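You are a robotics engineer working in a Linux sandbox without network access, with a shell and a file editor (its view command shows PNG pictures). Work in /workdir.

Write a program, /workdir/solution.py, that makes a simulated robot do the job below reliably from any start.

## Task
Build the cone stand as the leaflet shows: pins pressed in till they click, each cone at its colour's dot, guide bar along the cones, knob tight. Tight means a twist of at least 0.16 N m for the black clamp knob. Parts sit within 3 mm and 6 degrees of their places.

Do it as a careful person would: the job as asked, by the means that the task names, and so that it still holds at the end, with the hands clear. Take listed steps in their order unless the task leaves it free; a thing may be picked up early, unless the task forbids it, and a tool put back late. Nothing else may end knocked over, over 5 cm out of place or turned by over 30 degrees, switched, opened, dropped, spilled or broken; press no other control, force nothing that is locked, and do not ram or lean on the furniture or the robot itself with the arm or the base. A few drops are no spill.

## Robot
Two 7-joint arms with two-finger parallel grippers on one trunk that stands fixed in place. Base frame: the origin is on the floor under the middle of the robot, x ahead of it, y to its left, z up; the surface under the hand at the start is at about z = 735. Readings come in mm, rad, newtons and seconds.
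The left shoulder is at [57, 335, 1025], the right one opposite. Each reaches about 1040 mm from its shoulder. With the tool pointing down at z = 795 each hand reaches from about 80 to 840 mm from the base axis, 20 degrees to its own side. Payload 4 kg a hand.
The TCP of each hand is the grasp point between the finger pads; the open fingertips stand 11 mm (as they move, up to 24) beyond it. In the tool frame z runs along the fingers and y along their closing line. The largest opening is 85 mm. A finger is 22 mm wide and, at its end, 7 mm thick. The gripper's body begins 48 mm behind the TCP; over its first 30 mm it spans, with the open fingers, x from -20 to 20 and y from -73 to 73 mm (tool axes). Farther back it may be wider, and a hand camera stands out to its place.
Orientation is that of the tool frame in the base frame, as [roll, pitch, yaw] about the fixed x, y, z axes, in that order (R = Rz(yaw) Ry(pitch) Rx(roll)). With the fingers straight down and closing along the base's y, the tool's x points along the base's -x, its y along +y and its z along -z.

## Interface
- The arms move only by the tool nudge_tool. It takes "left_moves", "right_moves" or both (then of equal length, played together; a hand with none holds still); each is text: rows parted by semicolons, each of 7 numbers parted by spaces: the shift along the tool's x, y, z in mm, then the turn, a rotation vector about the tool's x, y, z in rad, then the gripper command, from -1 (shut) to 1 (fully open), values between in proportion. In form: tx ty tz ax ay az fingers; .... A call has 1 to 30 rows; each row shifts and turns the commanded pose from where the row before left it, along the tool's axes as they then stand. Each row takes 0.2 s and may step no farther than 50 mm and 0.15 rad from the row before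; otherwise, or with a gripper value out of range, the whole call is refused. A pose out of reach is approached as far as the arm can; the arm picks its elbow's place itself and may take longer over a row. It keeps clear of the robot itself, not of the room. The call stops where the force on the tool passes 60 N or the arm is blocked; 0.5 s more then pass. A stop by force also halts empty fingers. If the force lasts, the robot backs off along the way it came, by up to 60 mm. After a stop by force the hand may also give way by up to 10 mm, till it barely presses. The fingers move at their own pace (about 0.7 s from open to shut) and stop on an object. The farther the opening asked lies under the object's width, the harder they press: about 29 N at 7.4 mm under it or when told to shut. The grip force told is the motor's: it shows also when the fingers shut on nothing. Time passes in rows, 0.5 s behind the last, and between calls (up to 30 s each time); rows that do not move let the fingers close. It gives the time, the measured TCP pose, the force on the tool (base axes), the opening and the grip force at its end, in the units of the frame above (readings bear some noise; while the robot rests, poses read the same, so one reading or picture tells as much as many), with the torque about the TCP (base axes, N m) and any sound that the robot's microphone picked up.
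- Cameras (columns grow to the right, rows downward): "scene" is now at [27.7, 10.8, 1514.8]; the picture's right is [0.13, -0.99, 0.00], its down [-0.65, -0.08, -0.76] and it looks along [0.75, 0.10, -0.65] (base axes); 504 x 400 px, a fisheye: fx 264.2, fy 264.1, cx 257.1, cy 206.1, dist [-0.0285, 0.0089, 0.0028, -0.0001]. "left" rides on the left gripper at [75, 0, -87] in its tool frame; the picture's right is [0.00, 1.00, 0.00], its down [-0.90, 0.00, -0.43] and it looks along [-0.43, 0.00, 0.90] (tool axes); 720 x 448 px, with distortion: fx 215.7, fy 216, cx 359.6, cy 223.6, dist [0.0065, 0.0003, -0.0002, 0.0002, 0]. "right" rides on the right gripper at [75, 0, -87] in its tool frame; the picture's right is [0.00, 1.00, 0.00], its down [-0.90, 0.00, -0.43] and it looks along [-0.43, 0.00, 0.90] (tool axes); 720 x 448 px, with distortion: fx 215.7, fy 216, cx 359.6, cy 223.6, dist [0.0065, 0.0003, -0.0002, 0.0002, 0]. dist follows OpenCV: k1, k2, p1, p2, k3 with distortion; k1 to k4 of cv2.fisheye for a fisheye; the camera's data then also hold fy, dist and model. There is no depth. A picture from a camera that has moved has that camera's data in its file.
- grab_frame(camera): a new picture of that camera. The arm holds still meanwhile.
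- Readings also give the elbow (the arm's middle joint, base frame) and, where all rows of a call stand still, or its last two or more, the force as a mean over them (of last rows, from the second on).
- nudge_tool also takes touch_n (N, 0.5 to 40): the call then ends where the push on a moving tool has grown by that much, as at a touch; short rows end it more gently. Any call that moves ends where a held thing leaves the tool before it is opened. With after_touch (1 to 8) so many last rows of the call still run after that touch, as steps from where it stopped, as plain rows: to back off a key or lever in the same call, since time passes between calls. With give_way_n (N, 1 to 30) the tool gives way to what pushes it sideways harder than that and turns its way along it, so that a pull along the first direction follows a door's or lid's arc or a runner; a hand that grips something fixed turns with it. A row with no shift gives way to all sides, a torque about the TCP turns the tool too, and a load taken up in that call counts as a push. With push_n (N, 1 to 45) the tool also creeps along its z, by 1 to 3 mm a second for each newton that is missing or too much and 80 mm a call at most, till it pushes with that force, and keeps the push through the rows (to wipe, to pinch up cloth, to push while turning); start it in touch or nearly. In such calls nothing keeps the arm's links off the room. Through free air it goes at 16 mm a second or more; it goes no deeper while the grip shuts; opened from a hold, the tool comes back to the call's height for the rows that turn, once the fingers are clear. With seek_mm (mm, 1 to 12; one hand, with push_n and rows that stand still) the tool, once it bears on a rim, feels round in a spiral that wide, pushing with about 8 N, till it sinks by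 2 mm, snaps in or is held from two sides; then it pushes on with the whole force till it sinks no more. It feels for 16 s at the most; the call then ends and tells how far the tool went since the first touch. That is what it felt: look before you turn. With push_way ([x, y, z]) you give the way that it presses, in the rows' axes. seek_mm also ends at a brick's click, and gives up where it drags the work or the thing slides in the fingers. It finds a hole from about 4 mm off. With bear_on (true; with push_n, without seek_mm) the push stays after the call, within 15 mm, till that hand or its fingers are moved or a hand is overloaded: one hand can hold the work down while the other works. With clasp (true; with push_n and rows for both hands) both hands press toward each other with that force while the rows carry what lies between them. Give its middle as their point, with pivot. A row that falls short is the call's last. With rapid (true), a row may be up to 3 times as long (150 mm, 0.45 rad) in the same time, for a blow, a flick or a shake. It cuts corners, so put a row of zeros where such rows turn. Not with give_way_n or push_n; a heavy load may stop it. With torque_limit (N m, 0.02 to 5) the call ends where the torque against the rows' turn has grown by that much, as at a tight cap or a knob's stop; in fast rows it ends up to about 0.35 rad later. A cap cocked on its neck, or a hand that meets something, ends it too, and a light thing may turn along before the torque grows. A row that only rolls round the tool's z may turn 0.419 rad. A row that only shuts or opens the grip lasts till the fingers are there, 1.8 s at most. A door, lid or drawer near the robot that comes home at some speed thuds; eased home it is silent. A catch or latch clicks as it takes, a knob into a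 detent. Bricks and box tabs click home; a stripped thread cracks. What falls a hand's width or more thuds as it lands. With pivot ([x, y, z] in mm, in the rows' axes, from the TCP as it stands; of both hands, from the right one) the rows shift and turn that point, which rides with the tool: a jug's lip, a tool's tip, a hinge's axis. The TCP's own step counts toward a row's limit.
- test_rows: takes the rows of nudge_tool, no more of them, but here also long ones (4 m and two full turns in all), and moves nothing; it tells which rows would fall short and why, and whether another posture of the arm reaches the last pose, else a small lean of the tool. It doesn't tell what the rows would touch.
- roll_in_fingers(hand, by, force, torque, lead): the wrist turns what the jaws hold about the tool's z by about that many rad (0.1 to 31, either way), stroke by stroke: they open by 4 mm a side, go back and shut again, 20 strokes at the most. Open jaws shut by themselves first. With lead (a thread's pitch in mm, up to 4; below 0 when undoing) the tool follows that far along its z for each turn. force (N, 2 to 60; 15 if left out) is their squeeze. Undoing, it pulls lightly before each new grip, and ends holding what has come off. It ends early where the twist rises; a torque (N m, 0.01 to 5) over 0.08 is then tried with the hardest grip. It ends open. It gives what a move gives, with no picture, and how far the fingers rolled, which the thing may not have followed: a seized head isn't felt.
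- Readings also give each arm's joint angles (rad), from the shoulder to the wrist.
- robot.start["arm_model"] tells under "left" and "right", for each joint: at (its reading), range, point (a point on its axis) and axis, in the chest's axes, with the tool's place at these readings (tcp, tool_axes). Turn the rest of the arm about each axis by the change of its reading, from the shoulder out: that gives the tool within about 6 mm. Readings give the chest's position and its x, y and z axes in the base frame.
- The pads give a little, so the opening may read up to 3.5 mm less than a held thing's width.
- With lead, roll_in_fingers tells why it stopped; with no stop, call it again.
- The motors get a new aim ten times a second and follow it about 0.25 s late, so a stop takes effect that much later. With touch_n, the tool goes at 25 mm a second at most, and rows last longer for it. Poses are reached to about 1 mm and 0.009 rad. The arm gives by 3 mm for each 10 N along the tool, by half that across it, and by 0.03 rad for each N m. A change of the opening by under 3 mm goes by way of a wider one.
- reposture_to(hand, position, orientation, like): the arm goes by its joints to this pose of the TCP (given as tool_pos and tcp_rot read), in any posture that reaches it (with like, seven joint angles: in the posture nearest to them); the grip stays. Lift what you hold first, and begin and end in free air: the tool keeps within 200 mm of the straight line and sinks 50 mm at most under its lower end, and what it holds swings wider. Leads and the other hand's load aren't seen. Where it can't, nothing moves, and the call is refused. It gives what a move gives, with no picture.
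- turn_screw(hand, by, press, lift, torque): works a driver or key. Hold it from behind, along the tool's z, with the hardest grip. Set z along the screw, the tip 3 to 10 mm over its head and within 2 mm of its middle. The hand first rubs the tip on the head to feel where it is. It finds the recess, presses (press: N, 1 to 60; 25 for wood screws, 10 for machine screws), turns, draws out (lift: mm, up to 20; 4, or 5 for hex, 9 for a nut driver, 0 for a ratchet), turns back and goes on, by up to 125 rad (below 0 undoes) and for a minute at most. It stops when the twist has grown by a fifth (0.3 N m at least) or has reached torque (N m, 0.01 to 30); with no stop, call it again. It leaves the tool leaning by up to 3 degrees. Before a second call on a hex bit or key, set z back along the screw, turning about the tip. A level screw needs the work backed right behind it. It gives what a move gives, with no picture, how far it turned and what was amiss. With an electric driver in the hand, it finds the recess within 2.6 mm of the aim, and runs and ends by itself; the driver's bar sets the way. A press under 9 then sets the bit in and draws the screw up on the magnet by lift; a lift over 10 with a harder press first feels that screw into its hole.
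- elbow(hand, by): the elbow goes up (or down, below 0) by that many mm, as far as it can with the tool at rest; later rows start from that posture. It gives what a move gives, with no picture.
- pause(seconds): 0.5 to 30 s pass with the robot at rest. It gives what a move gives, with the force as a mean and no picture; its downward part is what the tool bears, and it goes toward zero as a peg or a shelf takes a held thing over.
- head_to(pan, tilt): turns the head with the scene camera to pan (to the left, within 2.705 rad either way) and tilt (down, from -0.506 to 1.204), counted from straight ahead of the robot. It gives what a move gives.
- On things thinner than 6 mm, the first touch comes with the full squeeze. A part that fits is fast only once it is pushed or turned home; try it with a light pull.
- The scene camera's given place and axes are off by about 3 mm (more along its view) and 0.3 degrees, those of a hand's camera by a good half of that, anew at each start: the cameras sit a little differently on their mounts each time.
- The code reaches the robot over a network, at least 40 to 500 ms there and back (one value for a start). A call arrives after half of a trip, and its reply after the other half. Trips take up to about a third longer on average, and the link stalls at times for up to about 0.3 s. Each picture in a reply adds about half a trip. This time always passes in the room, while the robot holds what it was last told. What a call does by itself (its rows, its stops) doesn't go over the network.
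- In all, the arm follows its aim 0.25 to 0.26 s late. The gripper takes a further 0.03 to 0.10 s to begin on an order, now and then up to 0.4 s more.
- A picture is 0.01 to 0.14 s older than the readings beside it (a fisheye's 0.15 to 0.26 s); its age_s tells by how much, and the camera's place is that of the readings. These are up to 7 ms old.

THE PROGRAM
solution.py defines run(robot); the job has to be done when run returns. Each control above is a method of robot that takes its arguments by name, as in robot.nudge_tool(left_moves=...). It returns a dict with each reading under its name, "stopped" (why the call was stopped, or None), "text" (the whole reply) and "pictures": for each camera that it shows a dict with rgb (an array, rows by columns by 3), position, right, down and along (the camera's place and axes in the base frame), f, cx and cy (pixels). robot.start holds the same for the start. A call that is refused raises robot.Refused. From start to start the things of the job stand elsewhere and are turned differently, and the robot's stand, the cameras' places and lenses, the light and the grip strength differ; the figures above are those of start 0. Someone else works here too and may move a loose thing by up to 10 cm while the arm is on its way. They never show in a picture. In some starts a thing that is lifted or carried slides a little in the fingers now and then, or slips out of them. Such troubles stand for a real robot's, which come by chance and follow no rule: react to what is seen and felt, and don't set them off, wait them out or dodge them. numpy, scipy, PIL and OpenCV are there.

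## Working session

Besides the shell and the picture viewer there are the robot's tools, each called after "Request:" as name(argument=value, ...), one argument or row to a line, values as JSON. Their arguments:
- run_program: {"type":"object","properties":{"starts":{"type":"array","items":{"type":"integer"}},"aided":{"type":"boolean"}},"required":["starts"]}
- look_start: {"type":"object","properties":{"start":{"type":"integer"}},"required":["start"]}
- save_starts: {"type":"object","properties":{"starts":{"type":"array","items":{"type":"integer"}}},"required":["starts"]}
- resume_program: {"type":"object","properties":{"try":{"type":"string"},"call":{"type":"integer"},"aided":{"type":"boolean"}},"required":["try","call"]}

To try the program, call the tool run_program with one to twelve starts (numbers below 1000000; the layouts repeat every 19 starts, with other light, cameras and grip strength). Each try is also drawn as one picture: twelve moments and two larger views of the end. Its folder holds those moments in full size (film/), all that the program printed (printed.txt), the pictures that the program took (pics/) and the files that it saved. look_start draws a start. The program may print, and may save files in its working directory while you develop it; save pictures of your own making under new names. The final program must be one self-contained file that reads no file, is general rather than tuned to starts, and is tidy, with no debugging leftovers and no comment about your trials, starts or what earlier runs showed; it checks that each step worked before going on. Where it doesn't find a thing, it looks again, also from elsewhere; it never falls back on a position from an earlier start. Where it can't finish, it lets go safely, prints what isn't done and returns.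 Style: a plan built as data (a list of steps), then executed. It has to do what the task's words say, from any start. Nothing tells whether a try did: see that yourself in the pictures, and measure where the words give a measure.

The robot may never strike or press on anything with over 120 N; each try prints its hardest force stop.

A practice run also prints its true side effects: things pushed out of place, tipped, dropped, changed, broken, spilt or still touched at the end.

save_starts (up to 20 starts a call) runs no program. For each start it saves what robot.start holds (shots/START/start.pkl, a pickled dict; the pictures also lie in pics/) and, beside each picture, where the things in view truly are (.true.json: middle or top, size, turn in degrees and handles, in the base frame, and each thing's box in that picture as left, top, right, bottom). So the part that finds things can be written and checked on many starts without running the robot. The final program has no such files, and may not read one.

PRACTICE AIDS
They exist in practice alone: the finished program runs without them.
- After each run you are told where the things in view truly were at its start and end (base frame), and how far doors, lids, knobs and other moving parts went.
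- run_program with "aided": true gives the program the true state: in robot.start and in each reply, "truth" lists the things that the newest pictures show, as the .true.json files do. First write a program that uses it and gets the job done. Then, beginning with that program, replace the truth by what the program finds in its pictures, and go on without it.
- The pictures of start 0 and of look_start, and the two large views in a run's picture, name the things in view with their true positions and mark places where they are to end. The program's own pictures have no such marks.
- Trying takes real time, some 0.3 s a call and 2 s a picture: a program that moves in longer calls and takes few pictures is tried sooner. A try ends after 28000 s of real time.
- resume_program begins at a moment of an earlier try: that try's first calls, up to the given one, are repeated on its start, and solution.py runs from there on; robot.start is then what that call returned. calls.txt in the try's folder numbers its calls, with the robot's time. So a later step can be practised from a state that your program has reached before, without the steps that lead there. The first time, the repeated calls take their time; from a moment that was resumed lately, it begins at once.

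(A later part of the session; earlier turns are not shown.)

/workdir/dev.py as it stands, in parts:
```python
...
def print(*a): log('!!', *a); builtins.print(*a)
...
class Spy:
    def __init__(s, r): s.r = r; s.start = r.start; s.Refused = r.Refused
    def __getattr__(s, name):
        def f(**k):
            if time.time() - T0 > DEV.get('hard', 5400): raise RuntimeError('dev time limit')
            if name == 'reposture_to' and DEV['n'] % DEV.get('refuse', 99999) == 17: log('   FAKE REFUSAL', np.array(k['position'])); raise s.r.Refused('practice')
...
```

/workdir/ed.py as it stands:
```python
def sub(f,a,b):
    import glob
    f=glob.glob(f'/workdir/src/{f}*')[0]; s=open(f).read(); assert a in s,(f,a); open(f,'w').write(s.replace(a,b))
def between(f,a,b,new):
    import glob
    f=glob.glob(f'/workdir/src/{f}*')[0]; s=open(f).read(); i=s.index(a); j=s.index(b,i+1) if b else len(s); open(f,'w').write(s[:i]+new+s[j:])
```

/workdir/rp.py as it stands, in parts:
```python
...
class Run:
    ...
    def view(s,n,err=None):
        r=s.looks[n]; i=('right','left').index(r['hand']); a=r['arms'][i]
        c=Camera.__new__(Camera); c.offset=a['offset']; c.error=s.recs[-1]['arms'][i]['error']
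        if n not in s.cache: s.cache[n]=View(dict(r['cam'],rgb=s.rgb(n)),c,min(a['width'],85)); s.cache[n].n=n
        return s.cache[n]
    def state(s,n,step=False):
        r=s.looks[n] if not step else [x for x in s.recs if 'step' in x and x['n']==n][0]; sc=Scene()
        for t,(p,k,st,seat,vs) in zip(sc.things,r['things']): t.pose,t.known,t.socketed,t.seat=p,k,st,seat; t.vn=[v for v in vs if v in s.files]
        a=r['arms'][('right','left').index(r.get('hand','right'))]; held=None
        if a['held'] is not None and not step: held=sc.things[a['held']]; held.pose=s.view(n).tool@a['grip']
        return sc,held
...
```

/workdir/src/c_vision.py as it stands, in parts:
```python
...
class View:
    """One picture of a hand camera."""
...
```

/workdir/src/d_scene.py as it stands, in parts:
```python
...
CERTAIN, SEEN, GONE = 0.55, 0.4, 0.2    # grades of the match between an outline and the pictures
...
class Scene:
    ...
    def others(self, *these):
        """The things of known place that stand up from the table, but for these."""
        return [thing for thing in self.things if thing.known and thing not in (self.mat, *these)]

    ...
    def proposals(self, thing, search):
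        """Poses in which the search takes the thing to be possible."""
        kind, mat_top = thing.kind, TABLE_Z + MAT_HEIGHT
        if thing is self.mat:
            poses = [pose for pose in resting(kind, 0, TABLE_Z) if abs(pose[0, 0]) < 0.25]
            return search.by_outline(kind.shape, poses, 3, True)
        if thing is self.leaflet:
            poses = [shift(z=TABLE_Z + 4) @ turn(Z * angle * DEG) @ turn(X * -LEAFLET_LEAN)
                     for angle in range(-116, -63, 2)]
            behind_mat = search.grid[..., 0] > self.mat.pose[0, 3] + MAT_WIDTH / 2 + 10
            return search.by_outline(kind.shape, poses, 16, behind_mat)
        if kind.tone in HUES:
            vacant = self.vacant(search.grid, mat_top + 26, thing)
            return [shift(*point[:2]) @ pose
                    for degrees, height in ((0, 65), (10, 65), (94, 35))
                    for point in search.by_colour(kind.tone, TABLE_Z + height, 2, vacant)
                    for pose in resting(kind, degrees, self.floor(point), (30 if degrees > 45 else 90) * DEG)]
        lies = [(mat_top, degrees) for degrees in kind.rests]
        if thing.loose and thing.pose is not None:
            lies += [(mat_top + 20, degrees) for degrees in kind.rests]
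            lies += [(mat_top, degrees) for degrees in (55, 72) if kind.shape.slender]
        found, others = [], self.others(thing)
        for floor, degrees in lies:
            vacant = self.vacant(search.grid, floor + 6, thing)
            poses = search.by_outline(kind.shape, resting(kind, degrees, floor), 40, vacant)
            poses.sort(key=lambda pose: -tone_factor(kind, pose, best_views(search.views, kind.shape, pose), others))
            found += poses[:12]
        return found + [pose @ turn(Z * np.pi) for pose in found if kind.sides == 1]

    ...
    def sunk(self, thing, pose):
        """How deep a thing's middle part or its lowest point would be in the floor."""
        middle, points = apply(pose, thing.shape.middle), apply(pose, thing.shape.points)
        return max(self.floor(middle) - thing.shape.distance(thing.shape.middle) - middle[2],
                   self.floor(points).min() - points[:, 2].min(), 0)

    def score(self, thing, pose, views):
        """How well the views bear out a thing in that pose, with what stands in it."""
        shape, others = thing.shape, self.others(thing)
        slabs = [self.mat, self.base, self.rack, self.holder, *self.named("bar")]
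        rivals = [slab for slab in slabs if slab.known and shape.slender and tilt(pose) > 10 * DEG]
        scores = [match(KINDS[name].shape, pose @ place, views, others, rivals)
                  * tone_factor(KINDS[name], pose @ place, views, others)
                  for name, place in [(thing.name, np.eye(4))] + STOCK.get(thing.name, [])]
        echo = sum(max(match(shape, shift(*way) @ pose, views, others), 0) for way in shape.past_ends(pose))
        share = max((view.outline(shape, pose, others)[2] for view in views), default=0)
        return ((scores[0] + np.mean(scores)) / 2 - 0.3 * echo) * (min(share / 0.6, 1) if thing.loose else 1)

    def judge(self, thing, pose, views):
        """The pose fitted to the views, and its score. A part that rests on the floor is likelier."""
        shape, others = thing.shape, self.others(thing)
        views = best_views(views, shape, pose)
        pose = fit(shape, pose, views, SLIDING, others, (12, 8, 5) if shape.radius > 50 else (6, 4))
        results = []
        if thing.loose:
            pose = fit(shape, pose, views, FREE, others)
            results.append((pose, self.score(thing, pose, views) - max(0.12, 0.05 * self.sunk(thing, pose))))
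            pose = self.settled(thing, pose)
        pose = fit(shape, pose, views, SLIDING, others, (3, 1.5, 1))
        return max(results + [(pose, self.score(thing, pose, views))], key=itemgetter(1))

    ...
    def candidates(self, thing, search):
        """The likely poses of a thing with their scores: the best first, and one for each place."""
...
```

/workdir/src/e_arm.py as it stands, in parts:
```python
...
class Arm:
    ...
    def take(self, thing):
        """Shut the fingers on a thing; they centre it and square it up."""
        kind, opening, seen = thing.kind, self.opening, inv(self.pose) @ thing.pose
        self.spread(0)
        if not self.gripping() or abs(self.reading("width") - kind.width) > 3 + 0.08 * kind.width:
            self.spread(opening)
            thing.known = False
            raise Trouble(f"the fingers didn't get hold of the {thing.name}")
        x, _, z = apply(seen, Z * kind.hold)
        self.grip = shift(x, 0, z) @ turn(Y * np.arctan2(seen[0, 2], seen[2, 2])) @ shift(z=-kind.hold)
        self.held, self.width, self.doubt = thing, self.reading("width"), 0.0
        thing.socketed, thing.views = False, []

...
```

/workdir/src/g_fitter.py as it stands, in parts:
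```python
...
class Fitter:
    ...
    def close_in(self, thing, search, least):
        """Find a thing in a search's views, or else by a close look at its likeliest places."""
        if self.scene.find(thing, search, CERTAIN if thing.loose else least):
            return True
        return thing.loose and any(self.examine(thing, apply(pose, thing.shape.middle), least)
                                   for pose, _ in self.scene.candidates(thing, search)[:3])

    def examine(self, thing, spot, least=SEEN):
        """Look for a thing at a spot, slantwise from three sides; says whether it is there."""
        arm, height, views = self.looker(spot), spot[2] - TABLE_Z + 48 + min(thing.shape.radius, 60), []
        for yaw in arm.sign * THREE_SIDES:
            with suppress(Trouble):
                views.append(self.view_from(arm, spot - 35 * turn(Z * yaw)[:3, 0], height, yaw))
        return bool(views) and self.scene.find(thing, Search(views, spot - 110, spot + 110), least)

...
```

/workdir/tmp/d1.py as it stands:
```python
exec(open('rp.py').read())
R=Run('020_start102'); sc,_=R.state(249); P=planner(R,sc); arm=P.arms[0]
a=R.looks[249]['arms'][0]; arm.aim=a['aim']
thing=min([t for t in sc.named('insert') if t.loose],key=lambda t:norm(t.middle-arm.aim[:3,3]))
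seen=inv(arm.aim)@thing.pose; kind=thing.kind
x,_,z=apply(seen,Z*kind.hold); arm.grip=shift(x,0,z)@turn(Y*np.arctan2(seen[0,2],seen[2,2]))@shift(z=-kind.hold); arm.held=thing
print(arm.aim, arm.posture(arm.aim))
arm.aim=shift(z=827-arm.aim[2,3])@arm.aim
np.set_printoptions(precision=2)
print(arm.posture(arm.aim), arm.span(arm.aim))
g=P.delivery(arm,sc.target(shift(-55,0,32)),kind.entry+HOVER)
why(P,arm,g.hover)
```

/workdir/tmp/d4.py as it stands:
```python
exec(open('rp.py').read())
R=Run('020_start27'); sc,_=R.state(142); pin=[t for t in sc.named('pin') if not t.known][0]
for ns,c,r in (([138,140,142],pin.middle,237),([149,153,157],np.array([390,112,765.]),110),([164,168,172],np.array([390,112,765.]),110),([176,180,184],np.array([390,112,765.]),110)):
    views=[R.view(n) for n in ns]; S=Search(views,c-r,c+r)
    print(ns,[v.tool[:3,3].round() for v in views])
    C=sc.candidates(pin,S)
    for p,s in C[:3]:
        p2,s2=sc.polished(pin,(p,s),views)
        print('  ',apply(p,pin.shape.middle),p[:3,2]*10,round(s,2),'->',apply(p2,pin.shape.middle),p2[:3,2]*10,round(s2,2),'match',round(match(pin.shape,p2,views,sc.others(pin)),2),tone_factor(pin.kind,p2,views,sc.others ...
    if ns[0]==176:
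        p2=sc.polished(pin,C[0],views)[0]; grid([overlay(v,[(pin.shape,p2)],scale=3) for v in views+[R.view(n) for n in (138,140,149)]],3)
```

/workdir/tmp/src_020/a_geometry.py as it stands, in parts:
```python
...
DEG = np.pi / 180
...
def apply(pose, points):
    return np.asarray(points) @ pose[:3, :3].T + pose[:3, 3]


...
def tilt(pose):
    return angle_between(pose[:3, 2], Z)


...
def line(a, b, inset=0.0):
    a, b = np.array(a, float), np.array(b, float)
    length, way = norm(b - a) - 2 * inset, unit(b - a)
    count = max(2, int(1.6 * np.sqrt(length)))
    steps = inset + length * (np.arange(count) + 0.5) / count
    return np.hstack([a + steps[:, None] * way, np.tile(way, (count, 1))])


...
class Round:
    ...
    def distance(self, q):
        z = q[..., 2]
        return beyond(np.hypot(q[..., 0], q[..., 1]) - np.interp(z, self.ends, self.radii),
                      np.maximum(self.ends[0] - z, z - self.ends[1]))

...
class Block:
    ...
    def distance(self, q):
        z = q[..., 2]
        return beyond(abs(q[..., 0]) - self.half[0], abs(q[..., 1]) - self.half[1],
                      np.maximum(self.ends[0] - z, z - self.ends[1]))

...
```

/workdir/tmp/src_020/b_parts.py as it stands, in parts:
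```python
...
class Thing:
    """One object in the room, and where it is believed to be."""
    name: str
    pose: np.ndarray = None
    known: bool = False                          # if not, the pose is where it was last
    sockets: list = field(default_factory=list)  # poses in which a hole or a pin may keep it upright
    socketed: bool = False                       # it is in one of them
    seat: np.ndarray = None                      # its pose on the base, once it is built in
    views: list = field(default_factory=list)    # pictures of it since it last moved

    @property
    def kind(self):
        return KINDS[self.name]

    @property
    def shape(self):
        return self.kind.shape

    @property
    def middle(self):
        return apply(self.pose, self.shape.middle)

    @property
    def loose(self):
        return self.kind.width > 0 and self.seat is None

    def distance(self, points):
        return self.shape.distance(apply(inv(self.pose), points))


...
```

```bash
cd /workdir && cat > tmp/p2.py <<'EOF'
from ed import *
sub('d_','''            lies += [(mat_top, degrees) for degrees in (55, 72) if kind.shape.slender]
''','''            lies += [(mat_top + 4, degrees) for degrees in (56, 75, 105, 124) if kind.shape.slender]
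''')
sub('d_','''    def score(self, thing, pose, views):''','''    def oddity(self, thing, pose):
        """What is taken off the score of a part that doesn't rest flat: less for a rod that leans on something."""
        axis = apply(pose, line(0 * Z, thing.shape.height * Z)[:, :3])
        leans = thing.shape.slender and any(abs(other.distance(axis).min() - thing.kind.width / 2) < 3
                                            for other in self.others(thing))
        return max(0.05 if leans else 0.12, 0.05 * self.sunk(thing, pose))

    def score(self, thing, pose, views):''')
sub('d_','''self.score(thing, pose, views) - max(0.12, 0.05 * self.sunk(thing, pose))))''','''self.score(thing, pose, views) - self.oddity(thing, pose)))''')
sub('g_','''        return thing.loose and any(self.examine(thing, apply(pose, thing.shape.middle), least)
                                   for pose, _ in self.scene.candidates(thing, search)[:3])
''','''        spots = [apply(pose, thing.shape.middle) for pose, _ in self.scene.candidates(thing, search) if thing.loose]
        for spot in sorted(spots, key=lambda spot: sum(norm(spot - other) < 30 for other in thing.sought))[:3]:
            if self.examine(thing, spot, max(least - 0.01 * len(thing.sought), (GONE + SEEN) / 2)):
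                return True
            thing.sought.append(spot)
        return False
''')
sub('b_','''    views: list = field(default_factory=list)    # pictures of it since it last moved
''','''    views: list = field(default_factory=list)    # pictures of it since it last moved
    sought: list = field(default_factory=list)   # spots where it was looked for in vain since then
''')
sub('e_','''thing.socketed, thing.views = False, []''','''thing.socketed, thing.views, thing.sought = False, [], []''')
EOF
python - < tmp/p2.py && sed -i '/if ns\[0\]==176/,$d' tmp/d4.py && time python - < tmp/d4.py | cut -c1-400
```

```text
[138, 140, 142] [array([309.,  41., 956.]), array([410., 112., 955.]), array([309., 182., 955.])]
   [394.9 102.9 763.5] [ 8.3 -2.1 -5.2] 0.35 -> [394.9 102.9 763.5] [ 8.3 -2.1 -5.2] 0.35 match 0.48 1.0 0.35 0.0
   [279.5 304.8 759.3] [ 1.1  9.1 -4. ] 0.32 -> [279.5 304.8 759.3] [ 1.1  9.1 -4. ] 0.32 match 0.49 1.0 0.32 0
   [170.  308.5 741. ] [ -0.4 -10.   -0. ] 0.24 -> [169.9 308.5 741. ] [-0.4 10.   0. ] 0.26 match 0.29 1.0 0.26 1.2103388371542678e-06
[149, 153, 157] [array([454., -43., 852.]), array([489.,  -7., 852.]), array([524., -42., 852.])]
   [385.5 106.1 767. ] [-9.6  2.8 -0. ] 0.32 -> [385.7 104.8 767.7] [ 9.3 -2.4 -2.7] 0.33 match 0.45 1.0 0.38 0
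   [497.7  83.  798. ] [-0.  0. 10.] 0.31 -> [497.7  83.  798. ] [-0.  0. 10.] 0.31 match 0.31 1.0 0.31 0
   [484.  133.6 758.1] [-1.   9.7 -2. ] 0.26 -> [484.4 132.8 759.2] [-0.8  9.9 -1.1] 0.27 match 0.53 1.0 0.27 0
[164, 168, 172] [array([279., 285., 847.]), array([280., 258., 847.]), array([315., 293., 847.])]
   [386.  101.8 762.6] [ 9.6 -1.9 -1.8] 0.41 -> [386.  101.8 762.6] [ 9.6 -1.9 -1.8] 0.41 match 0.45 1.0 0.41 0
[176, 180, 184] [array([235., 137., 826.]), array([235., 102., 826.]), array([235., 137., 827.])]
   [393.5 106.1 761. ] [ 9.3 -2.5 -2.5] 0.27 -> [390.2 106.4 764.1] [ 9.3 -2.2 -2.9] 0.35 match 0.54 1.0 0.4 0
   [466.6 154.8 747. ] [ 3.3  9.4 -0. ] 0.21 -> [472.3 156.4 747. ] [ 2.2  9.8 -0. ] 0.25 match 0.3 1.0 0.25 0.0041559885738706726
real	1m34.469s
user	1m33.890s
sys	0m0.082s
```

```bash
cd /workdir && cat > tmp/d6.py <<'EOF'
exec(open('rp.py').read())
for d in sorted(glob.glob('runs/019_*')+glob.glob('runs/018_*')):
    R=Run(d); seen=[]
    for n in sorted(R.looks):
        sc,held=R.state(n) if any(k and s is None and p is not None and abs(p[2,2])<.9 for (p,k,st,s,vs) in R.looks[n]['things'][5:12]) else (None,None)
        if sc is None: continue
        for t in sc.things:
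            if t.shape.slender and t.known and t is not held and t.loose and tilt(t.pose)>.3 and len(t.vn)>=1 and not any(norm(t.middle-m)<6 for m in seen):
                seen.append(t.middle); V=[R.view(k) for k in t.vn]
                new=sc.score(t,t.pose,V); one=sc.score(t,t.pose,V[:1]); f=View.on_lines_of; View.on_lines_of=lambda s,p,w,th: np.zeros(len(p),bool); old=sc.score(t,t.pose,V); old1=sc.score(t,t.pose,V[:1]); View.on_lines_of=f
                print(d[5:],n,t.name,t.middle.round(),round(tilt(t.pose)/DEG),len(V),f'{old:.2f}>{new:.2f} single {old1:.2f}>{one:.2f}',f'gap {min(o.distance(apply(t.pose,t.shape.points)).min() for o in sc.others(t)):.0f}')
        R.cache.clear()
EOF
time python - < tmp/d6.py
```

```text
018_start20 67 pin [411. -63. 747.] 90 3 0.69>0.69 single 0.66>0.66 gap 20
018_start20 89 pin [ 429. -167.  747.] 90 1 0.45>0.45 single 0.45>0.45 gap 27
018_start20 93 pin [ 434. -170.  747.] 90 3 0.65>0.65 single 0.56>0.56 gap 21
018_start20 286 upper mast [ 387. -340.  750.] 90 2 0.31>0.31 single 0.24>0.24 gap -12
018_start22 73 pin [425.  68. 747.] 90 3 0.38>0.25 single 0.25>0.20 gap -2
018_start24 71 pin [178.  74. 747.] 90 3 0.57>0.57 single 0.45>0.45 gap 44
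018_start24 103 pin [169. 203. 741.] 90 3 0.29>0.29 single 0.33>0.33 gap 63
018_start24 128 lower mast [ 183. -240.  786.] 27 2 0.56>-0.02 single 0.55>-0.02 gap 48
018_start24 223 lower mast [540.  -2. 750.] 90 3 0.33>0.08 single 0.30>0.11 gap 0
018_start26 199 pin [382.  58. 768.] 96 3 0.69>0.68 single 0.65>0.65 gap 4
018_start26 301 pin [484. 675. 741.] 90 3 0.24>0.24 single 0.25>0.25 gap 169
018_start26 309 pin [476. 675. 741.] 90 4 0.30>0.30 single 0.31>0.31 gap 168
018_start26 333 pin [400. 105. 747.] 90 3 0.63>0.63 single 0.56>0.56 gap 1
018_start26 434 upper mast [ 367. -140.  765.] 99 3 0.67>0.66 single 0.62>0.62 gap 0
018_start31 94 pin [440. -34. 764.] 125 3 0.78>0.76 single 0.77>0.77 gap 9
018_start31 121 pin [506. 298. 747.] 90 3 0.62>0.62 single 0.53>0.53 gap 53
018_start31 182 pin [604. -99. 767.] 90 3 0.52>0.46 single 0.45>0.48 gap 0
018_start31 310 lower mast [ 502. -237.  750.] 90 3 0.51>0.50 single 0.47>0.47 gap 6
018_start31 327 lower mast [ 384. -121.  750.] 90 1 0.68>0.68 single 0.68>0.68 gap 33
018_start35 146 pin [541. -47. 767.] 90 3 0.51>0.51 single 0.44>0.43 gap 0
018_start35 280 lower mast [ 532. -114.  772.] 86 3 0.30>-0.01 single 0.23>-0.17 gap 0
018_start38 102 lower mast [ 626. -226.  770.] 90 3 0.57>0.42 single 0.53>0.36 gap 0
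018_start38 142 lower mast [ 574. -471.  750.] 90 1 0.71>0.71 single 0.71>0.71 gap 57
018_start51 108 lower mast [ 367. -143.  750.] 90 3 0.58>0.54 single 0.56>0.56 gap 6
018_start51 537 upper mast [341. -35. 759.] 106 3 0.51>0.50 single 0.44>0.42 gap 0
019_start20 78 pin [520. -57. 747.] 90 3 0.53>0.52 single 0.48>0.47 gap -0
019_start20 118 pin [ 429. -167.  747.] 90 1 0.37>0.37 single 0.37>0.37 gap 27
019_start20 120 pin [ 434. -171.  747.] 90 2 0.67>0.67 single 0.55>0.55 gap 21
019_start20 172 lower mast [ 567. -331.  750.] 90 3 0.65>0.63 single 0.56>0.56 gap -3
019_start20 222 lower mast [575.  68. 750.] 90 1 0.68>0.68 single 0.68>0.68 gap 30
019_start20 244 lower mast [569.  74. 751.] 90 3 0.57>0.57 single 0.57>0.57 gap 37
019_start22 60 pin [413. -25. 747.] 90 3 0.66>0.67 single 0.61>0.61 gap -2
019_start22 108 lower mast [ 376. -309.  772.] 90 3 0.66>0.60 single 0.59>0.59 gap -0
019_start22 156 upper mast [ 362. -355.  749.] 90 3 0.60>0.60 single 0.51>0.51 gap 8
019_start23 64 pin [494. -78. 763.] 120 3 0.81>0.70 single 0.78>0.66 gap 3
019_start23 85 pin [ 434. -192.  747.] 90 1 0.59>0.59 single 0.59>0.59 gap 62
019_start23 149 lower mast [ 509. -402.  767.] 109 3 0.52>0.51 single 0.41>0.41 gap 0
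019_start23 212 lower mast [624. -85. 770.] 90 3 0.61>0.57 single 0.68>0.67 gap 0
019_start27 154 pin [485. -17. 747.] 90 3 0.53>0.46 single 0.30>0.21 gap -0
019_start27 261 upper mast [ 419. -170.  762.] 109 3 0.50>0.50 single 0.46>0.46 gap 1
019_start27 281 upper mast [ 475. -226.  748.] 90 1 0.50>0.50 single 0.50>0.50 gap 24
019_start31 103 pin [469. -29. 747.] 90 3 0.61>0.57 single 0.66>0.65 gap 2
019_start35 67 pin [469. -32. 747.] 90 3 0.56>0.53 single 0.48>0.45 gap 3
019_start35 193 pin [ 557. -409.  750.] 111 2 0.75>0.75 single 0.70>0.70 gap 16
019_start35 218 pin [ 386. -145.  747.] 90 1 0.54>0.54 single 0.54>0.54 gap 59
019_start35 335 upper mast [ 494. -322.  749.] 90 3 0.55>0.55 single 0.44>0.44 gap 37
019_start38 66 pin [542. -81. 747.] 90 3 0.57>0.53 single 0.50>0.48 gap 1
019_start38 117 lower mast [ 435. -460.  750.] 90 3 0.56>0.55 single 0.58>0.57 gap 0
019_start38 186 upper mast [ 468. -290.  765.] 100 3 0.57>0.57 single 0.59>0.59 gap -1
019_start51 112 lower mast [466.  26. 770.] 90 3 0.56>0.48 single 0.54>0.42 gap 0
019_start51 237 upper mast [444. -58. 749.] 90 3 0.58>0.57 single 0.60>0.59 gap 8
019_start51 278 upper mast [482. 480. 748.] 90 1 0.62>0.62 single 0.62>0.62 gap 22
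real	0m8.134s
user	0m7.703s
sys	0m0.100s
```

```bash
cd /workdir && sed -i 's/^g=P.delivery/arm.reply=dict(arm.reply); arm.reply["right_joint angles"]=[.5,.5,0,2.4,.5,.4,2.95]\ng=P.delivery/' tmp/d1.py && python - < tmp/d1.py | tail -5 | cut -c1-260; grep -vE 'repost|look (left|right)|confirm_base True' runs/019_start22/log.txt | sed -n '/== pin/,$p' | cut -c1-160 | sed -n '1,22p'; sed -n 1,3p runs/019_start22/calls.txt; cat build.sh
```

```text
 [   0.     0.     0.     1. ]] [0.5 0.6 0.  2.4 0.4 0.4 2.8]
None 304.8400918518266
from [ 288.17 -267.16  827.  ] None to [535.64  91.11 870.64] [ 0.71  0.69  0.    1.55 -0.06  0.48  0.12]
      -16.1 [([288.0, -267.0, 900.0], True), ([536.0, 91.0, 895.0], True)]
      6.2 [([288.0, -267.0, 925.0], True), ([536.0, 91.0, 920.0], True)]
== pin at +55 mm call 36 clock 101.5 real 662
  first_move pin [360.3  15.6 786. ] 0.0 left z[ -0.   0. -10.] x[ 5.  -8.7 -0. ]
  first_move pin [360.3  15.6 786. ] 0.0 left z[ -0.   0. -10.] x[ 5.  -8.7 -0. ]
   37 +32.3 l rows2 [0. 0. 0.] g26  @[547.6  -3.8 904.9] F[-0.6  0.4  0.6] w26.4/0.1 
  confirm pin True [359.9  15.7 786. ] t0.0 0.63
  first_move pin [359.9  15.7 786. ] 0.0 left z[ -0.   0. -10.] x[ 5.  -8.7 -0. ]
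   41 +5.8 l rows14 [-0.3  0.3 54. ] g26 touch_n=4.5 @[358.8  15.  814.7] F[0.3 0.2 0.1] w26.4/0.1 
  confirm pin True [359.7  16.  786. ] t0.0 0.63
   43 +2.3 l rows2 [0. 0. 0.] g0  @[359.1  15.  815.1] F[ 0.8  0.  -0.6] w12.1/33.0 
   44 +3.0 l rows11 [  0.   0. -54.] g0 touch_n=8.0 @[359.8  15.6 869.1] F[0.7 0.2 0.2] w12.1/32.9 
DRILL pin 130 0.25
   47 +1.4 l rows2 [0. 0. 0.] g24  @[410.   21.  930.5] F[-0.3  0.1  0. ] w24.6/0.0  heard: thud
   48 +1.6 l rows2 [0. 0. 0.] g0  @[410.   21.  930.5] F[ 0.7 -0.3  0.1] w0.0/27.2 
   49 +1.9 l rows5 [0. 0. 0.] g0  @[410.   21.  930.5] F[-0.5 -0.4 -0.3] w0.0/26.5 
!! pin at +55 mm: the pin slipped out of the left hand
   51 +2.1 l rows2 [0. 0. 0.] g85  @[360.9 -47.1 955. ] F[ 0.   0.3 -0.2] w85.1/0.1 
  find pin True [412.8 -24.8 747. ] t90.0 0.66
  first_move pin [412.8 -24.8 747. ] 22.4 left z[ 2.8  6.1 -7.4] x[-3.1 -6.7 -6.7]
  first_move pin [412.8 -24.8 747. ] 22.4 left z[ 2.8  6.1 -7.4] x[-3.1 -6.7 -6.7]
   57 +28.3 l rows2 [0. 0. 0.] g17  @[360.9  92.8 955.2] F[-0.6 -0.9 -0.3] w16.7/0.1 
  confirm pin True [411.7 -24.4 747. ] t90.0 0.41
  first_move pin [411.7 -24.4 747. ] 21.2 left z[ 2.6  6.2 -7.4] x[-2.9 -6.8 -6.7]
1 7.2 s reposture_to
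2 10.0 s reposture_to
3 10.3 s grab_frame
#!/bin/bash
# build.sh            -> final solution.py
# build.sh dev [code] -> with recorder, plus optional extra python (e.g. 'PLAN=PLAN[:4]')
cd /workdir; cat src/[a-z]_*.py > solution.py
if [ "$1" = dev ]; then cat dev.py >> solution.py; echo "$2" >> solution.py; fi
python -m py_compile solution.py && wc -l solution.py
```

```bash
cd /workdir && grep -l 'no pin can be reached' runs/019_*/log.txt; for s in 22 27 35; do echo "--- $s"; grep -E '^!!|DRILL|rows5' runs/019_start$s/log.txt | cut -c1-110 | head -12; done
```

```text
runs/019_start27/log.txt
runs/019_start31/log.txt
runs/019_start38/log.txt
--- 22
DRILL pin 130 0.25
   49 +1.9 l rows5 [0. 0. 0.] g0  @[410.   21.  930.5] F[-0.5 -0.4 -0.3] w0.0/26.5 
!! pin at +55 mm: the pin slipped out of the left hand
DRILL lower mast 0 0
   93 +1.8 r rows5 [0. 0. 0.] g0  @[ 368.  -300.6  904.1] F[ 0.   0.  -0.3] w0.0/25.3 
!! black mast into the base: the lower mast slipped out of the right hand
   122 +1.8 l rows5 [ -8.5   0.3 -18.8] g0 touch_n=8.0 @[546.7 -11.  880.4] F[-0.6  0.3 -0.9] w18.2/33.2 
DRILL upper mast 130 0
   144 +1.9 r rows5 [0. 0. 0.] g0  @[ 362.  -248.1  948.7] F[ 0.2 -0.4 -0.1] w0.0/26.7 
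!! silver mast into the black one: the upper mast slipped out of the right hand
!! silver mast into the black one: the upper mast is not where it was
!! The cone stand is built.
--- 27
DRILL pin 130 0.6
   52 +1.7 r rows5 [0. 0. 0.] g0  @[468.5  19.2 930.2] F[-0.2  0.6 -0.6] w0.0/31.2 
!! pin at +55 mm: the pin slipped out of the right hand
!! pin at +55 mm: no pin can be reached
!! pin at +55 mm: no pin can be reached
!! pin at +55 mm: no pin can be reached
!! pin at +55 mm: no pin can be reached
!! pin at +55 mm: no pin can be reached
DRILL lower mast 130 0.6
   181 +1.6 r rows5 [0. 0. 0.] g0  @[472.2 -78.1 964.2] F[ 0.2 -0.1 -0.5] w0.1/29.9 
!! black mast into the base: the lower mast slipped out of the right hand
DRILL upper mast 130 0
--- 35
DRILL pin 130 0.25
   53 +1.9 r rows5 [0. 0. 0.] g0  @[455.7 -52.1 930.7] F[ 0.3 -0.6  0.1] w0.0/20.1 
!! pin at +55 mm: the pin slipped out of the right hand
!! pin at +55 mm: the pin is not where it was
   107 +1.9 r rows5 [19.7 -0.9 -4.6] g0 touch_n=8.0 @[ 568.7 -108.7  837.2] F[-0.2  0.3 -0.4] w12.2/24.8 
   109 +1.9 r rows5 [19.6  0.5 -4.2] g0 touch_n=8.0 @[ 569.1 -108.6  838.7] F[0.  0.3 0.1] w12.2/24.0 
   111 +2.0 r rows5 [19.3  2.  -5.9] g0 touch_n=8.0 @[ 567.2 -109.7  838.3] F[0.  1.3 0. ] w12.2/24.9 
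   113 +2.0 r rows5 [19.5 -2.4 -4.8] g0 touch_n=8.0 @[ 568.6 -108.2  838.8] F[-0.4 -0.3 -0.3] w12.2/25.1 
   115 +2.0 r rows5 [19.2  1.8 -6.7] g0 touch_n=8.0 @[ 567.9 -110.7  839.3] F[-0.6 -0.4 -0.1] w12.2/25.1 
   117 +1.9 r rows5 [19.8  0.1 -4.4] g0 touch_n=8.0 @[ 568.3 -110.4  838.9] F[ 0.3  0.2 -0.4] w12.2/25.3 
   119 +1.8 r rows5 [19.9 -0.8 -4.2] g0 touch_n=8.0 @[ 567.7 -108.7  838. ] F[-0.1 -0.2  0.4] w12.2/24.6 
   121 +1.9 r rows5 [19.3  1.8 -6.4] g0 touch_n=8.0 @[ 567.5 -108.8  838.4] F[ 0.8 -0.2 -0.1] w12.2/24.8 
```

```bash
cd /workdir && ./build.sh dev '
def opened(f):
    for a in f.arms: a.opening = 0; a.spread(FULL_OPENING)
def lost(f):
    pin = min(f.scene.named("pin"), key=lambda t: f.scene.score(t, t.pose, t.views)); log("LOST", pin.middle)
    pin.pose, pin.known, pin.socketed, pin.views = shift(468, 19, 865), False, False, []
    old = Planner.next_to_move; Planner.next_to_move = lambda p, spare, goal: old(p, [t for t in spare if t is pin] or spare, goal)
PLAN = [Step("open", opened)] + PLAN[:2] + [Step("lost", lost), PLAN[3]]
DEV.update(hard=900)'
```

```text
2147 solution.py
```

Request:
resume_program(
  try="019_start27",
  call=52,
  aided=true,
)

```text
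start 27: the program ran to its end; ended at 154 s after 0 calls; force stops 0; side effects: none; picture: runs/021_start27/film.png
truly, at the start (base frame, mm): cone stand base middle [540.0, 40.0, 751.0], turned -90.0 degrees; grey felt pad middle [570.0, 502.0, 744.0], turned -15.0 degrees; white cone insert middle [646.0, -90.0, 758.0], turned 51.0 degrees; yellow overlock cone middle [571.0, -196.0, 789.0], turned -61.0 degrees; grey felt pad middle [656.0, 400.0, 747.0], turned -6.0 degrees; white cone insert middle [302.0, -204.0, 758.0], turned 77.0 degrees; green overlock cone middle [494.0, 369.0, 789.0], turned 102.0 degrees; grey felt pad middle [411.0, -402.0, 747.0], turned -173.0 degrees; white cone insert middle [288.0, 377.0, 757.0], turned -136.0 degrees; red overlock cone middle [536.0, -315.0, 789.0], turned 77.0 degrees; grey felt pad middle [669.0, -418.0, 744.0], turned -75.0 degrees; white cone insert middle [544.0, 265.0, 758.0], turned -171.0 degrees; blue overlock cone middle [728.0, 318.0, 759.0], turned -90.0 degrees; black lower mast middle [365.0, -252.0, 804.0], turned -90.0 degrees; silver upper mast middle [365.0, -198.0, 806.0], turned -90.0 degrees; thread guide bar middle [431.0, -38.0, 747.0], turned 92.0 degrees
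truly, at the end (base frame, mm): cone stand base middle [540.0, 40.0, 751.0], turned -90.0 degrees; grey felt pad middle [570.0, 502.0, 744.0], turned -15.0 degrees; white cone insert middle [646.0, -90.0, 758.0], turned 51.0 degrees; yellow overlock cone middle [571.0, -196.0, 789.0], turned -61.0 degrees; grey felt pad middle [656.0, 400.0, 747.0], turned -6.0 degrees; white cone insert middle [302.0, -204.0, 758.0], turned 77.0 degrees; green overlock cone middle [494.0, 369.0, 789.0], turned 102.0 degrees; grey felt pad middle [411.0, -402.0, 747.0], turned -173.0 degrees; white cone insert middle [288.0, 377.0, 757.0], turned -136.0 degrees; red overlock cone middle [536.0, -315.0, 789.0], turned 77.0 degrees; grey felt pad middle [669.0, -418.0, 744.0], turned -75.0 degrees; white cone insert middle [544.0, 265.0, 758.0], turned -171.0 degrees; blue overlock cone middle [728.0, 318.0, 759.0], turned -90.0 degrees; black lower mast middle [365.0, -252.0, 804.0], turned -90.0 degrees; silver upper mast middle [365.0, -198.0, 806.0], turned -90.0 degrees; thread guide bar middle [431.0, -38.0, 747.0], turned 92.0 degrees
back (most recent call last):
  File "solution.py", line 2093, in run
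    try: _run(Spy(robot))
         ~~~~^^^^^^^^^^^^
  File "solution.py", line 2019, in run
    fitter = Fitter(robot)
  File "solution.py", line 2071, in f
    r = old(*a, **k); t = text(r, *a)
  File "solution.py", line 1608, in __init__
    self.arms = [Arm(robot, side) for side in ("right", "left")]
                 ~~~^^^^^^^^^^^^^
  File "solution.py", line 1052, in __init__
    self.camera = Camera(robot.start["pictures"][side], self.aim[:3, 3])
                         ~~~~~~~~~~~~~~~~~~~~~~~^^^^^^
KeyError: 'right'

clock 0 real 119 cpu 0 MB 82
```

```bash
cd /workdir && python - <<'EOF'
s=open('dev.py').read()
a="    def __init__(s, r): s.r = r; s.start = r.start; s.Refused = r.Refused\n"
b=a+"""    def __init__(s, r):
        s.r = r; s.start = r.start; s.Refused = r.Refused
        if len(s.start.get('pictures') or {}) < 2: s.start = dict(s.start, pictures={h: r.grab_frame(camera=h)['pictures'][h] for h in ('left', 'right')})
"""
assert a in s; open('dev.py','w').write(s.replace(a,b[len(a):]))
t=open('solution.py').read(); open('solution.py','w').write(t.replace(a,b[len(a):]))
EOF
python -m py_compile solution.py
```

```text
(no output)
```

Request:
resume_program(
  try="019_start27",
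  call=52,
  aided=true,
)

```text
start 27: the program ran to its end; ended at 567 s after 126 calls; force stops 0; side effects: none; picture: runs/022_start27/film.png
truly, at the start (base frame, mm): cone stand base middle [540.0, 40.0, 751.0], turned -90.0 degrees; grey felt pad middle [570.0, 502.0, 744.0], turned -15.0 degrees; white cone insert middle [646.0, -90.0, 758.0], turned 51.0 degrees; yellow overlock cone middle [571.0, -196.0, 789.0], turned -61.0 degrees; grey felt pad middle [656.0, 400.0, 747.0], turned -6.0 degrees; white cone insert middle [302.0, -204.0, 758.0], turned 77.0 degrees; green overlock cone middle [494.0, 369.0, 789.0], turned 102.0 degrees; grey felt pad middle [411.0, -402.0, 747.0], turned -173.0 degrees; white cone insert middle [288.0, 377.0, 757.0], turned -136.0 degrees; red overlock cone middle [536.0, -315.0, 789.0], turned 77.0 degrees; grey felt pad middle [669.0, -418.0, 744.0], turned -75.0 degrees; white cone insert middle [544.0, 265.0, 758.0], turned -171.0 degrees; blue overlock cone middle [728.0, 318.0, 759.0], turned -90.0 degrees; black lower mast middle [365.0, -252.0, 804.0], turned -90.0 degrees; silver upper mast middle [365.0, -198.0, 806.0], turned -90.0 degrees; thread guide bar middle [431.0, -38.0, 747.0], turned 92.0 degrees
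truly, at the end (base frame, mm): cone stand base middle [540.0, 40.0, 751.0], turned -90.0 degrees; grey felt pad middle [570.0, 502.0, 744.0], turned -15.0 degrees; white cone insert middle [646.0, -90.0, 758.0], turned 51.0 degrees; yellow overlock cone middle [571.0, -196.0, 789.0], turned -61.0 degrees; grey felt pad middle [656.0, 400.0, 747.0], turned -6.0 degrees; white cone insert middle [302.0, -204.0, 758.0], turned 77.0 degrees; green overlock cone middle [494.0, 369.0, 789.0], turned 102.0 degrees; grey felt pad middle [411.0, -402.0, 747.0], turned -173.0 degrees; white cone insert middle [288.0, 377.0, 757.0], turned -136.0 degrees; red overlock cone middle [536.0, -315.0, 789.0], turned 77.0 degrees; grey felt pad middle [669.0, -418.0, 744.0], turned -75.0 degrees; white cone insert middle [544.0, 265.0, 758.0], turned -171.0 degrees; blue overlock cone middle [728.0, 318.0, 759.0], turned -90.0 degrees; black lower mast middle [365.0, -252.0, 804.0], turned -90.0 degrees; silver upper mast middle [365.0, -198.0, 806.0], turned -90.0 degrees; thread guide bar middle [377.0, 313.0, 747.0], turned -180.0 degrees
The cone stand is built.
clock 566.7 real 659 cpu 246 MB 278
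```

```bash
cd /workdir; grep -vE 'repost|look (left|right)|confirm_base True' runs/022_start27/log.txt | sed -n '/== lost/,$p' | cut -c1-170 | head -70
```

```text
== lost call 38 clock 249.1 real 230
LOST [360.6  65.5 786. ]
== pin at +55 mm call 38 clock 249.1 real 230
  find pin False [468.  19. 902.] t0.0 0.00
  find pin True [485.  -17.2 747. ] t90.0 0.50
  first_move pin [485.  -17.2 747. ] inf
  first_move bar [430.9 -38.  747. ] 1.8 left z[  0.   0. -10.] x[  0.4 -10.    0. ] stage [377.  313.8 741. ] [0. 0. 1.]
  first_move bar [430.9 -38.  747. ] 1.8 left z[  0.   0. -10.] x[  0.4 -10.    0. ] stage [377.  313.8 741. ] [0. 0. 1.]
   59 +31.9 l rows2 [0. 0. 0.] g34  @[ 281.1  503.4 1034.9] F[ 0.6  0.3 -0.6] w34.5/0.2 
  confirm bar True [430.9 -38.1 747. ] t0.0 h92.3 ERR [-0.1 -0.1  0. ] t0 h92.0 0.85
  first_move bar [430.9 -38.1 747. ] 1.8 left z[  0.  -0. -10.] x[  0.4 -10.    0. ] stage [377.  313.8 741. ] [0. 0. 1.]
   67 +6.7 l rows9 [ 0. -0. 32.] g34 touch_n=4.5 @[431.8 -37.9 766.2] F[ 0.2 -0.2 -0.3] w34.5/0.1 
  confirm bar True [430.9 -38.1 747. ] t0.0 h92.3 ERR [-0.1 -0.1  0. ] t0 h92.0 0.82
   69 +5.5 l rows2 [0. 0. 0.] g0  @[431.9 -38.  766.6] F[0.6 0.3 0.2] w20.1/38.6 
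   70 +2.1 l rows7 [  0.   0. -32.] g0 touch_n=8.0 @[431.1 -37.8 800. ] F[-0.2  0.3 -1.4] w20.1/39.0 
  held_pose bar d[0. 0. 0.] 0.0 0.77>0.77 [377.4 314.  776.8] t0.3 h-180.0 ERR [ 0.4 -0.  -0.2] t0 h-180.0
   75 +3.0 l rows18 [-0.2  0.  70. ] g0 touch_n=4.5 @[376.6 313.3 766.5] F[0.3 0.  1.6] w20.1/39.4 stopped in row 10 (left hand): the force on the tool changed
   76 +1.3 l rows2 [0. 0. 0.] g34  @[376.6 313.4 766.5] F[0.6 0.4 0.5] w34.6/0.0 
   77 +1.8 l rows6 [  0.3  -0.6 -29.7] g34 touch_n=8.0 @[377.6 314.4 795.9] F[-0.4 -0.1 -0.2] w34.6/0.0 
  confirm bar True [377.2 313.4 747. ] t0.0 h-179.9 ERR [0.2 0.4 0. ] t0 h-180.0 0.85
  first_move pin [485.  -17.2 747. ] inf
  first_move pin [485.  -17.2 747. ] inf
   79 +9.3 l rows2 [0. 0. 0.] g85  @[377.6 314.8 795.7] F[ 0.4  0.1 -0.1] w85.3/0.1 
   83 +2.2 l rows8 [ 0.  0. 32.] g85 touch_n=4.5 @[477.7 -17.  759. ] F[ 0.5  0.4 -0.8] w85.3/0.1 
   84 +1.8 l rows2 [0. 0. 0.] g66  @[477.6 -16.9 759.3] F[-0.5 -0.3  0.2] w74.4/30.5 
   85 +2.2 l rows8 [-22.   0.   0.] g66 touch_n=4.5 @[456.  -15.9 759.5] F[ 0.5  0.7 -0.8] w74.4/30.4 
   86 +1.3 l rows2 [0. 0. 0.] g85  @[456.  -15.9 759.6] F[0.3 0.4 0.3] w85.3/0.1 
   87 +2.1 l rows7 [  0.   0. -32.] g85 touch_n=8.0 @[453.9 -16.3 791.2] F[0.1 0.4 0.7] w85.3/0.0 
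  find pin True [463.8 -15.9 746.9] t90.0 0.67
  first_move pin [463.8 -15.9 746.9] 24.2 left z[ 0.2  6.7 -7.4] x[-0.2 -7.4 -6.7]
  first_move pin [463.8 -15.9 746.9] 24.2 left z[ 0.2  6.7 -7.4] x[-0.2 -7.4 -6.7]
   98 +31.3 l rows2 [0. 0. 0.] g17  @[ 281.3  503.  1034.6] F[ 0.5  0.1 -1.5] w16.6/0.2 
  confirm pin True [463.4 -16.  746.9] t90.0 0.49
  first_move pin [463.4 -16.  746.9] 23.1 left z[ 0.2  6.7 -7.4] x[-0.2 -7.4 -6.7]
   107 +2.7 l rows10 [26.7  0.  29.7] g17 touch_n=4.5 @[462.9 -41.3 767.6] F[ 0.4  0.4 -0.2] w16.6/0.0 
  confirm pin True [463.3 -16.3 746.9] t90.0 0.51
   109 +5.8 l rows2 [0. 0. 0.] g0  @[462.9 -41.4 768. ] F[-0.4  0.3 -0.9] w12.0/39.0 
   110 +2.2 l rows8 [-26.7   0.  -29.7] g0 touch_n=8.0 @[462.3 -41.3 807.8] F[ 0.  -0.3 -0.1] w12.0/39.1 
  held_pose pin d[0. 0. 0.] 0.0 0.56>0.56 [539.8 -15.1 817.4] t0.2
   117 +3.0 l rows13 [-34.3   0.1  30.6] g0 touch_n=4.5 @[521.7  -4.9 817.3] F[ 0.4  0.3 -3.5] w12.0/38.9 stopped in row 10 (left hand): the force on the tool changed
  lower (0, 0) h8.2 miss [-0.2  0.2]
   118 +3.4 l rows15 [-22.2   0.1  20.2] g0 touch_n=22.0 @[524.1  -6.1 810.6] F[-2.   1.2  1.5] w12.0/38.8 stopped in row 13 (left hand): the force on the tool changed he
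   119 +1.2 l rows2 [0. 0. 0.] g26  @[525.1  -7.1 810.3] F[ 0.5 -0.9  0. ] w26.5/0.0 
   120 +2.1 l rows7 [ 23.    0.  -22.9] g26 touch_n=8.0 @[522.5  -4.8 843. ] F[0.9 0.3 1.3] w26.5/0.0 
!! The cone stand is built.
!! clock 566.7 real 659 cpu 246 MB 278
```

```bash
cd /workdir && cp -r src tmp/src_023 && ./build.sh dev 'DEV.update(limit=5000, hard=5400)'
```

```text
2141 solution.py
```

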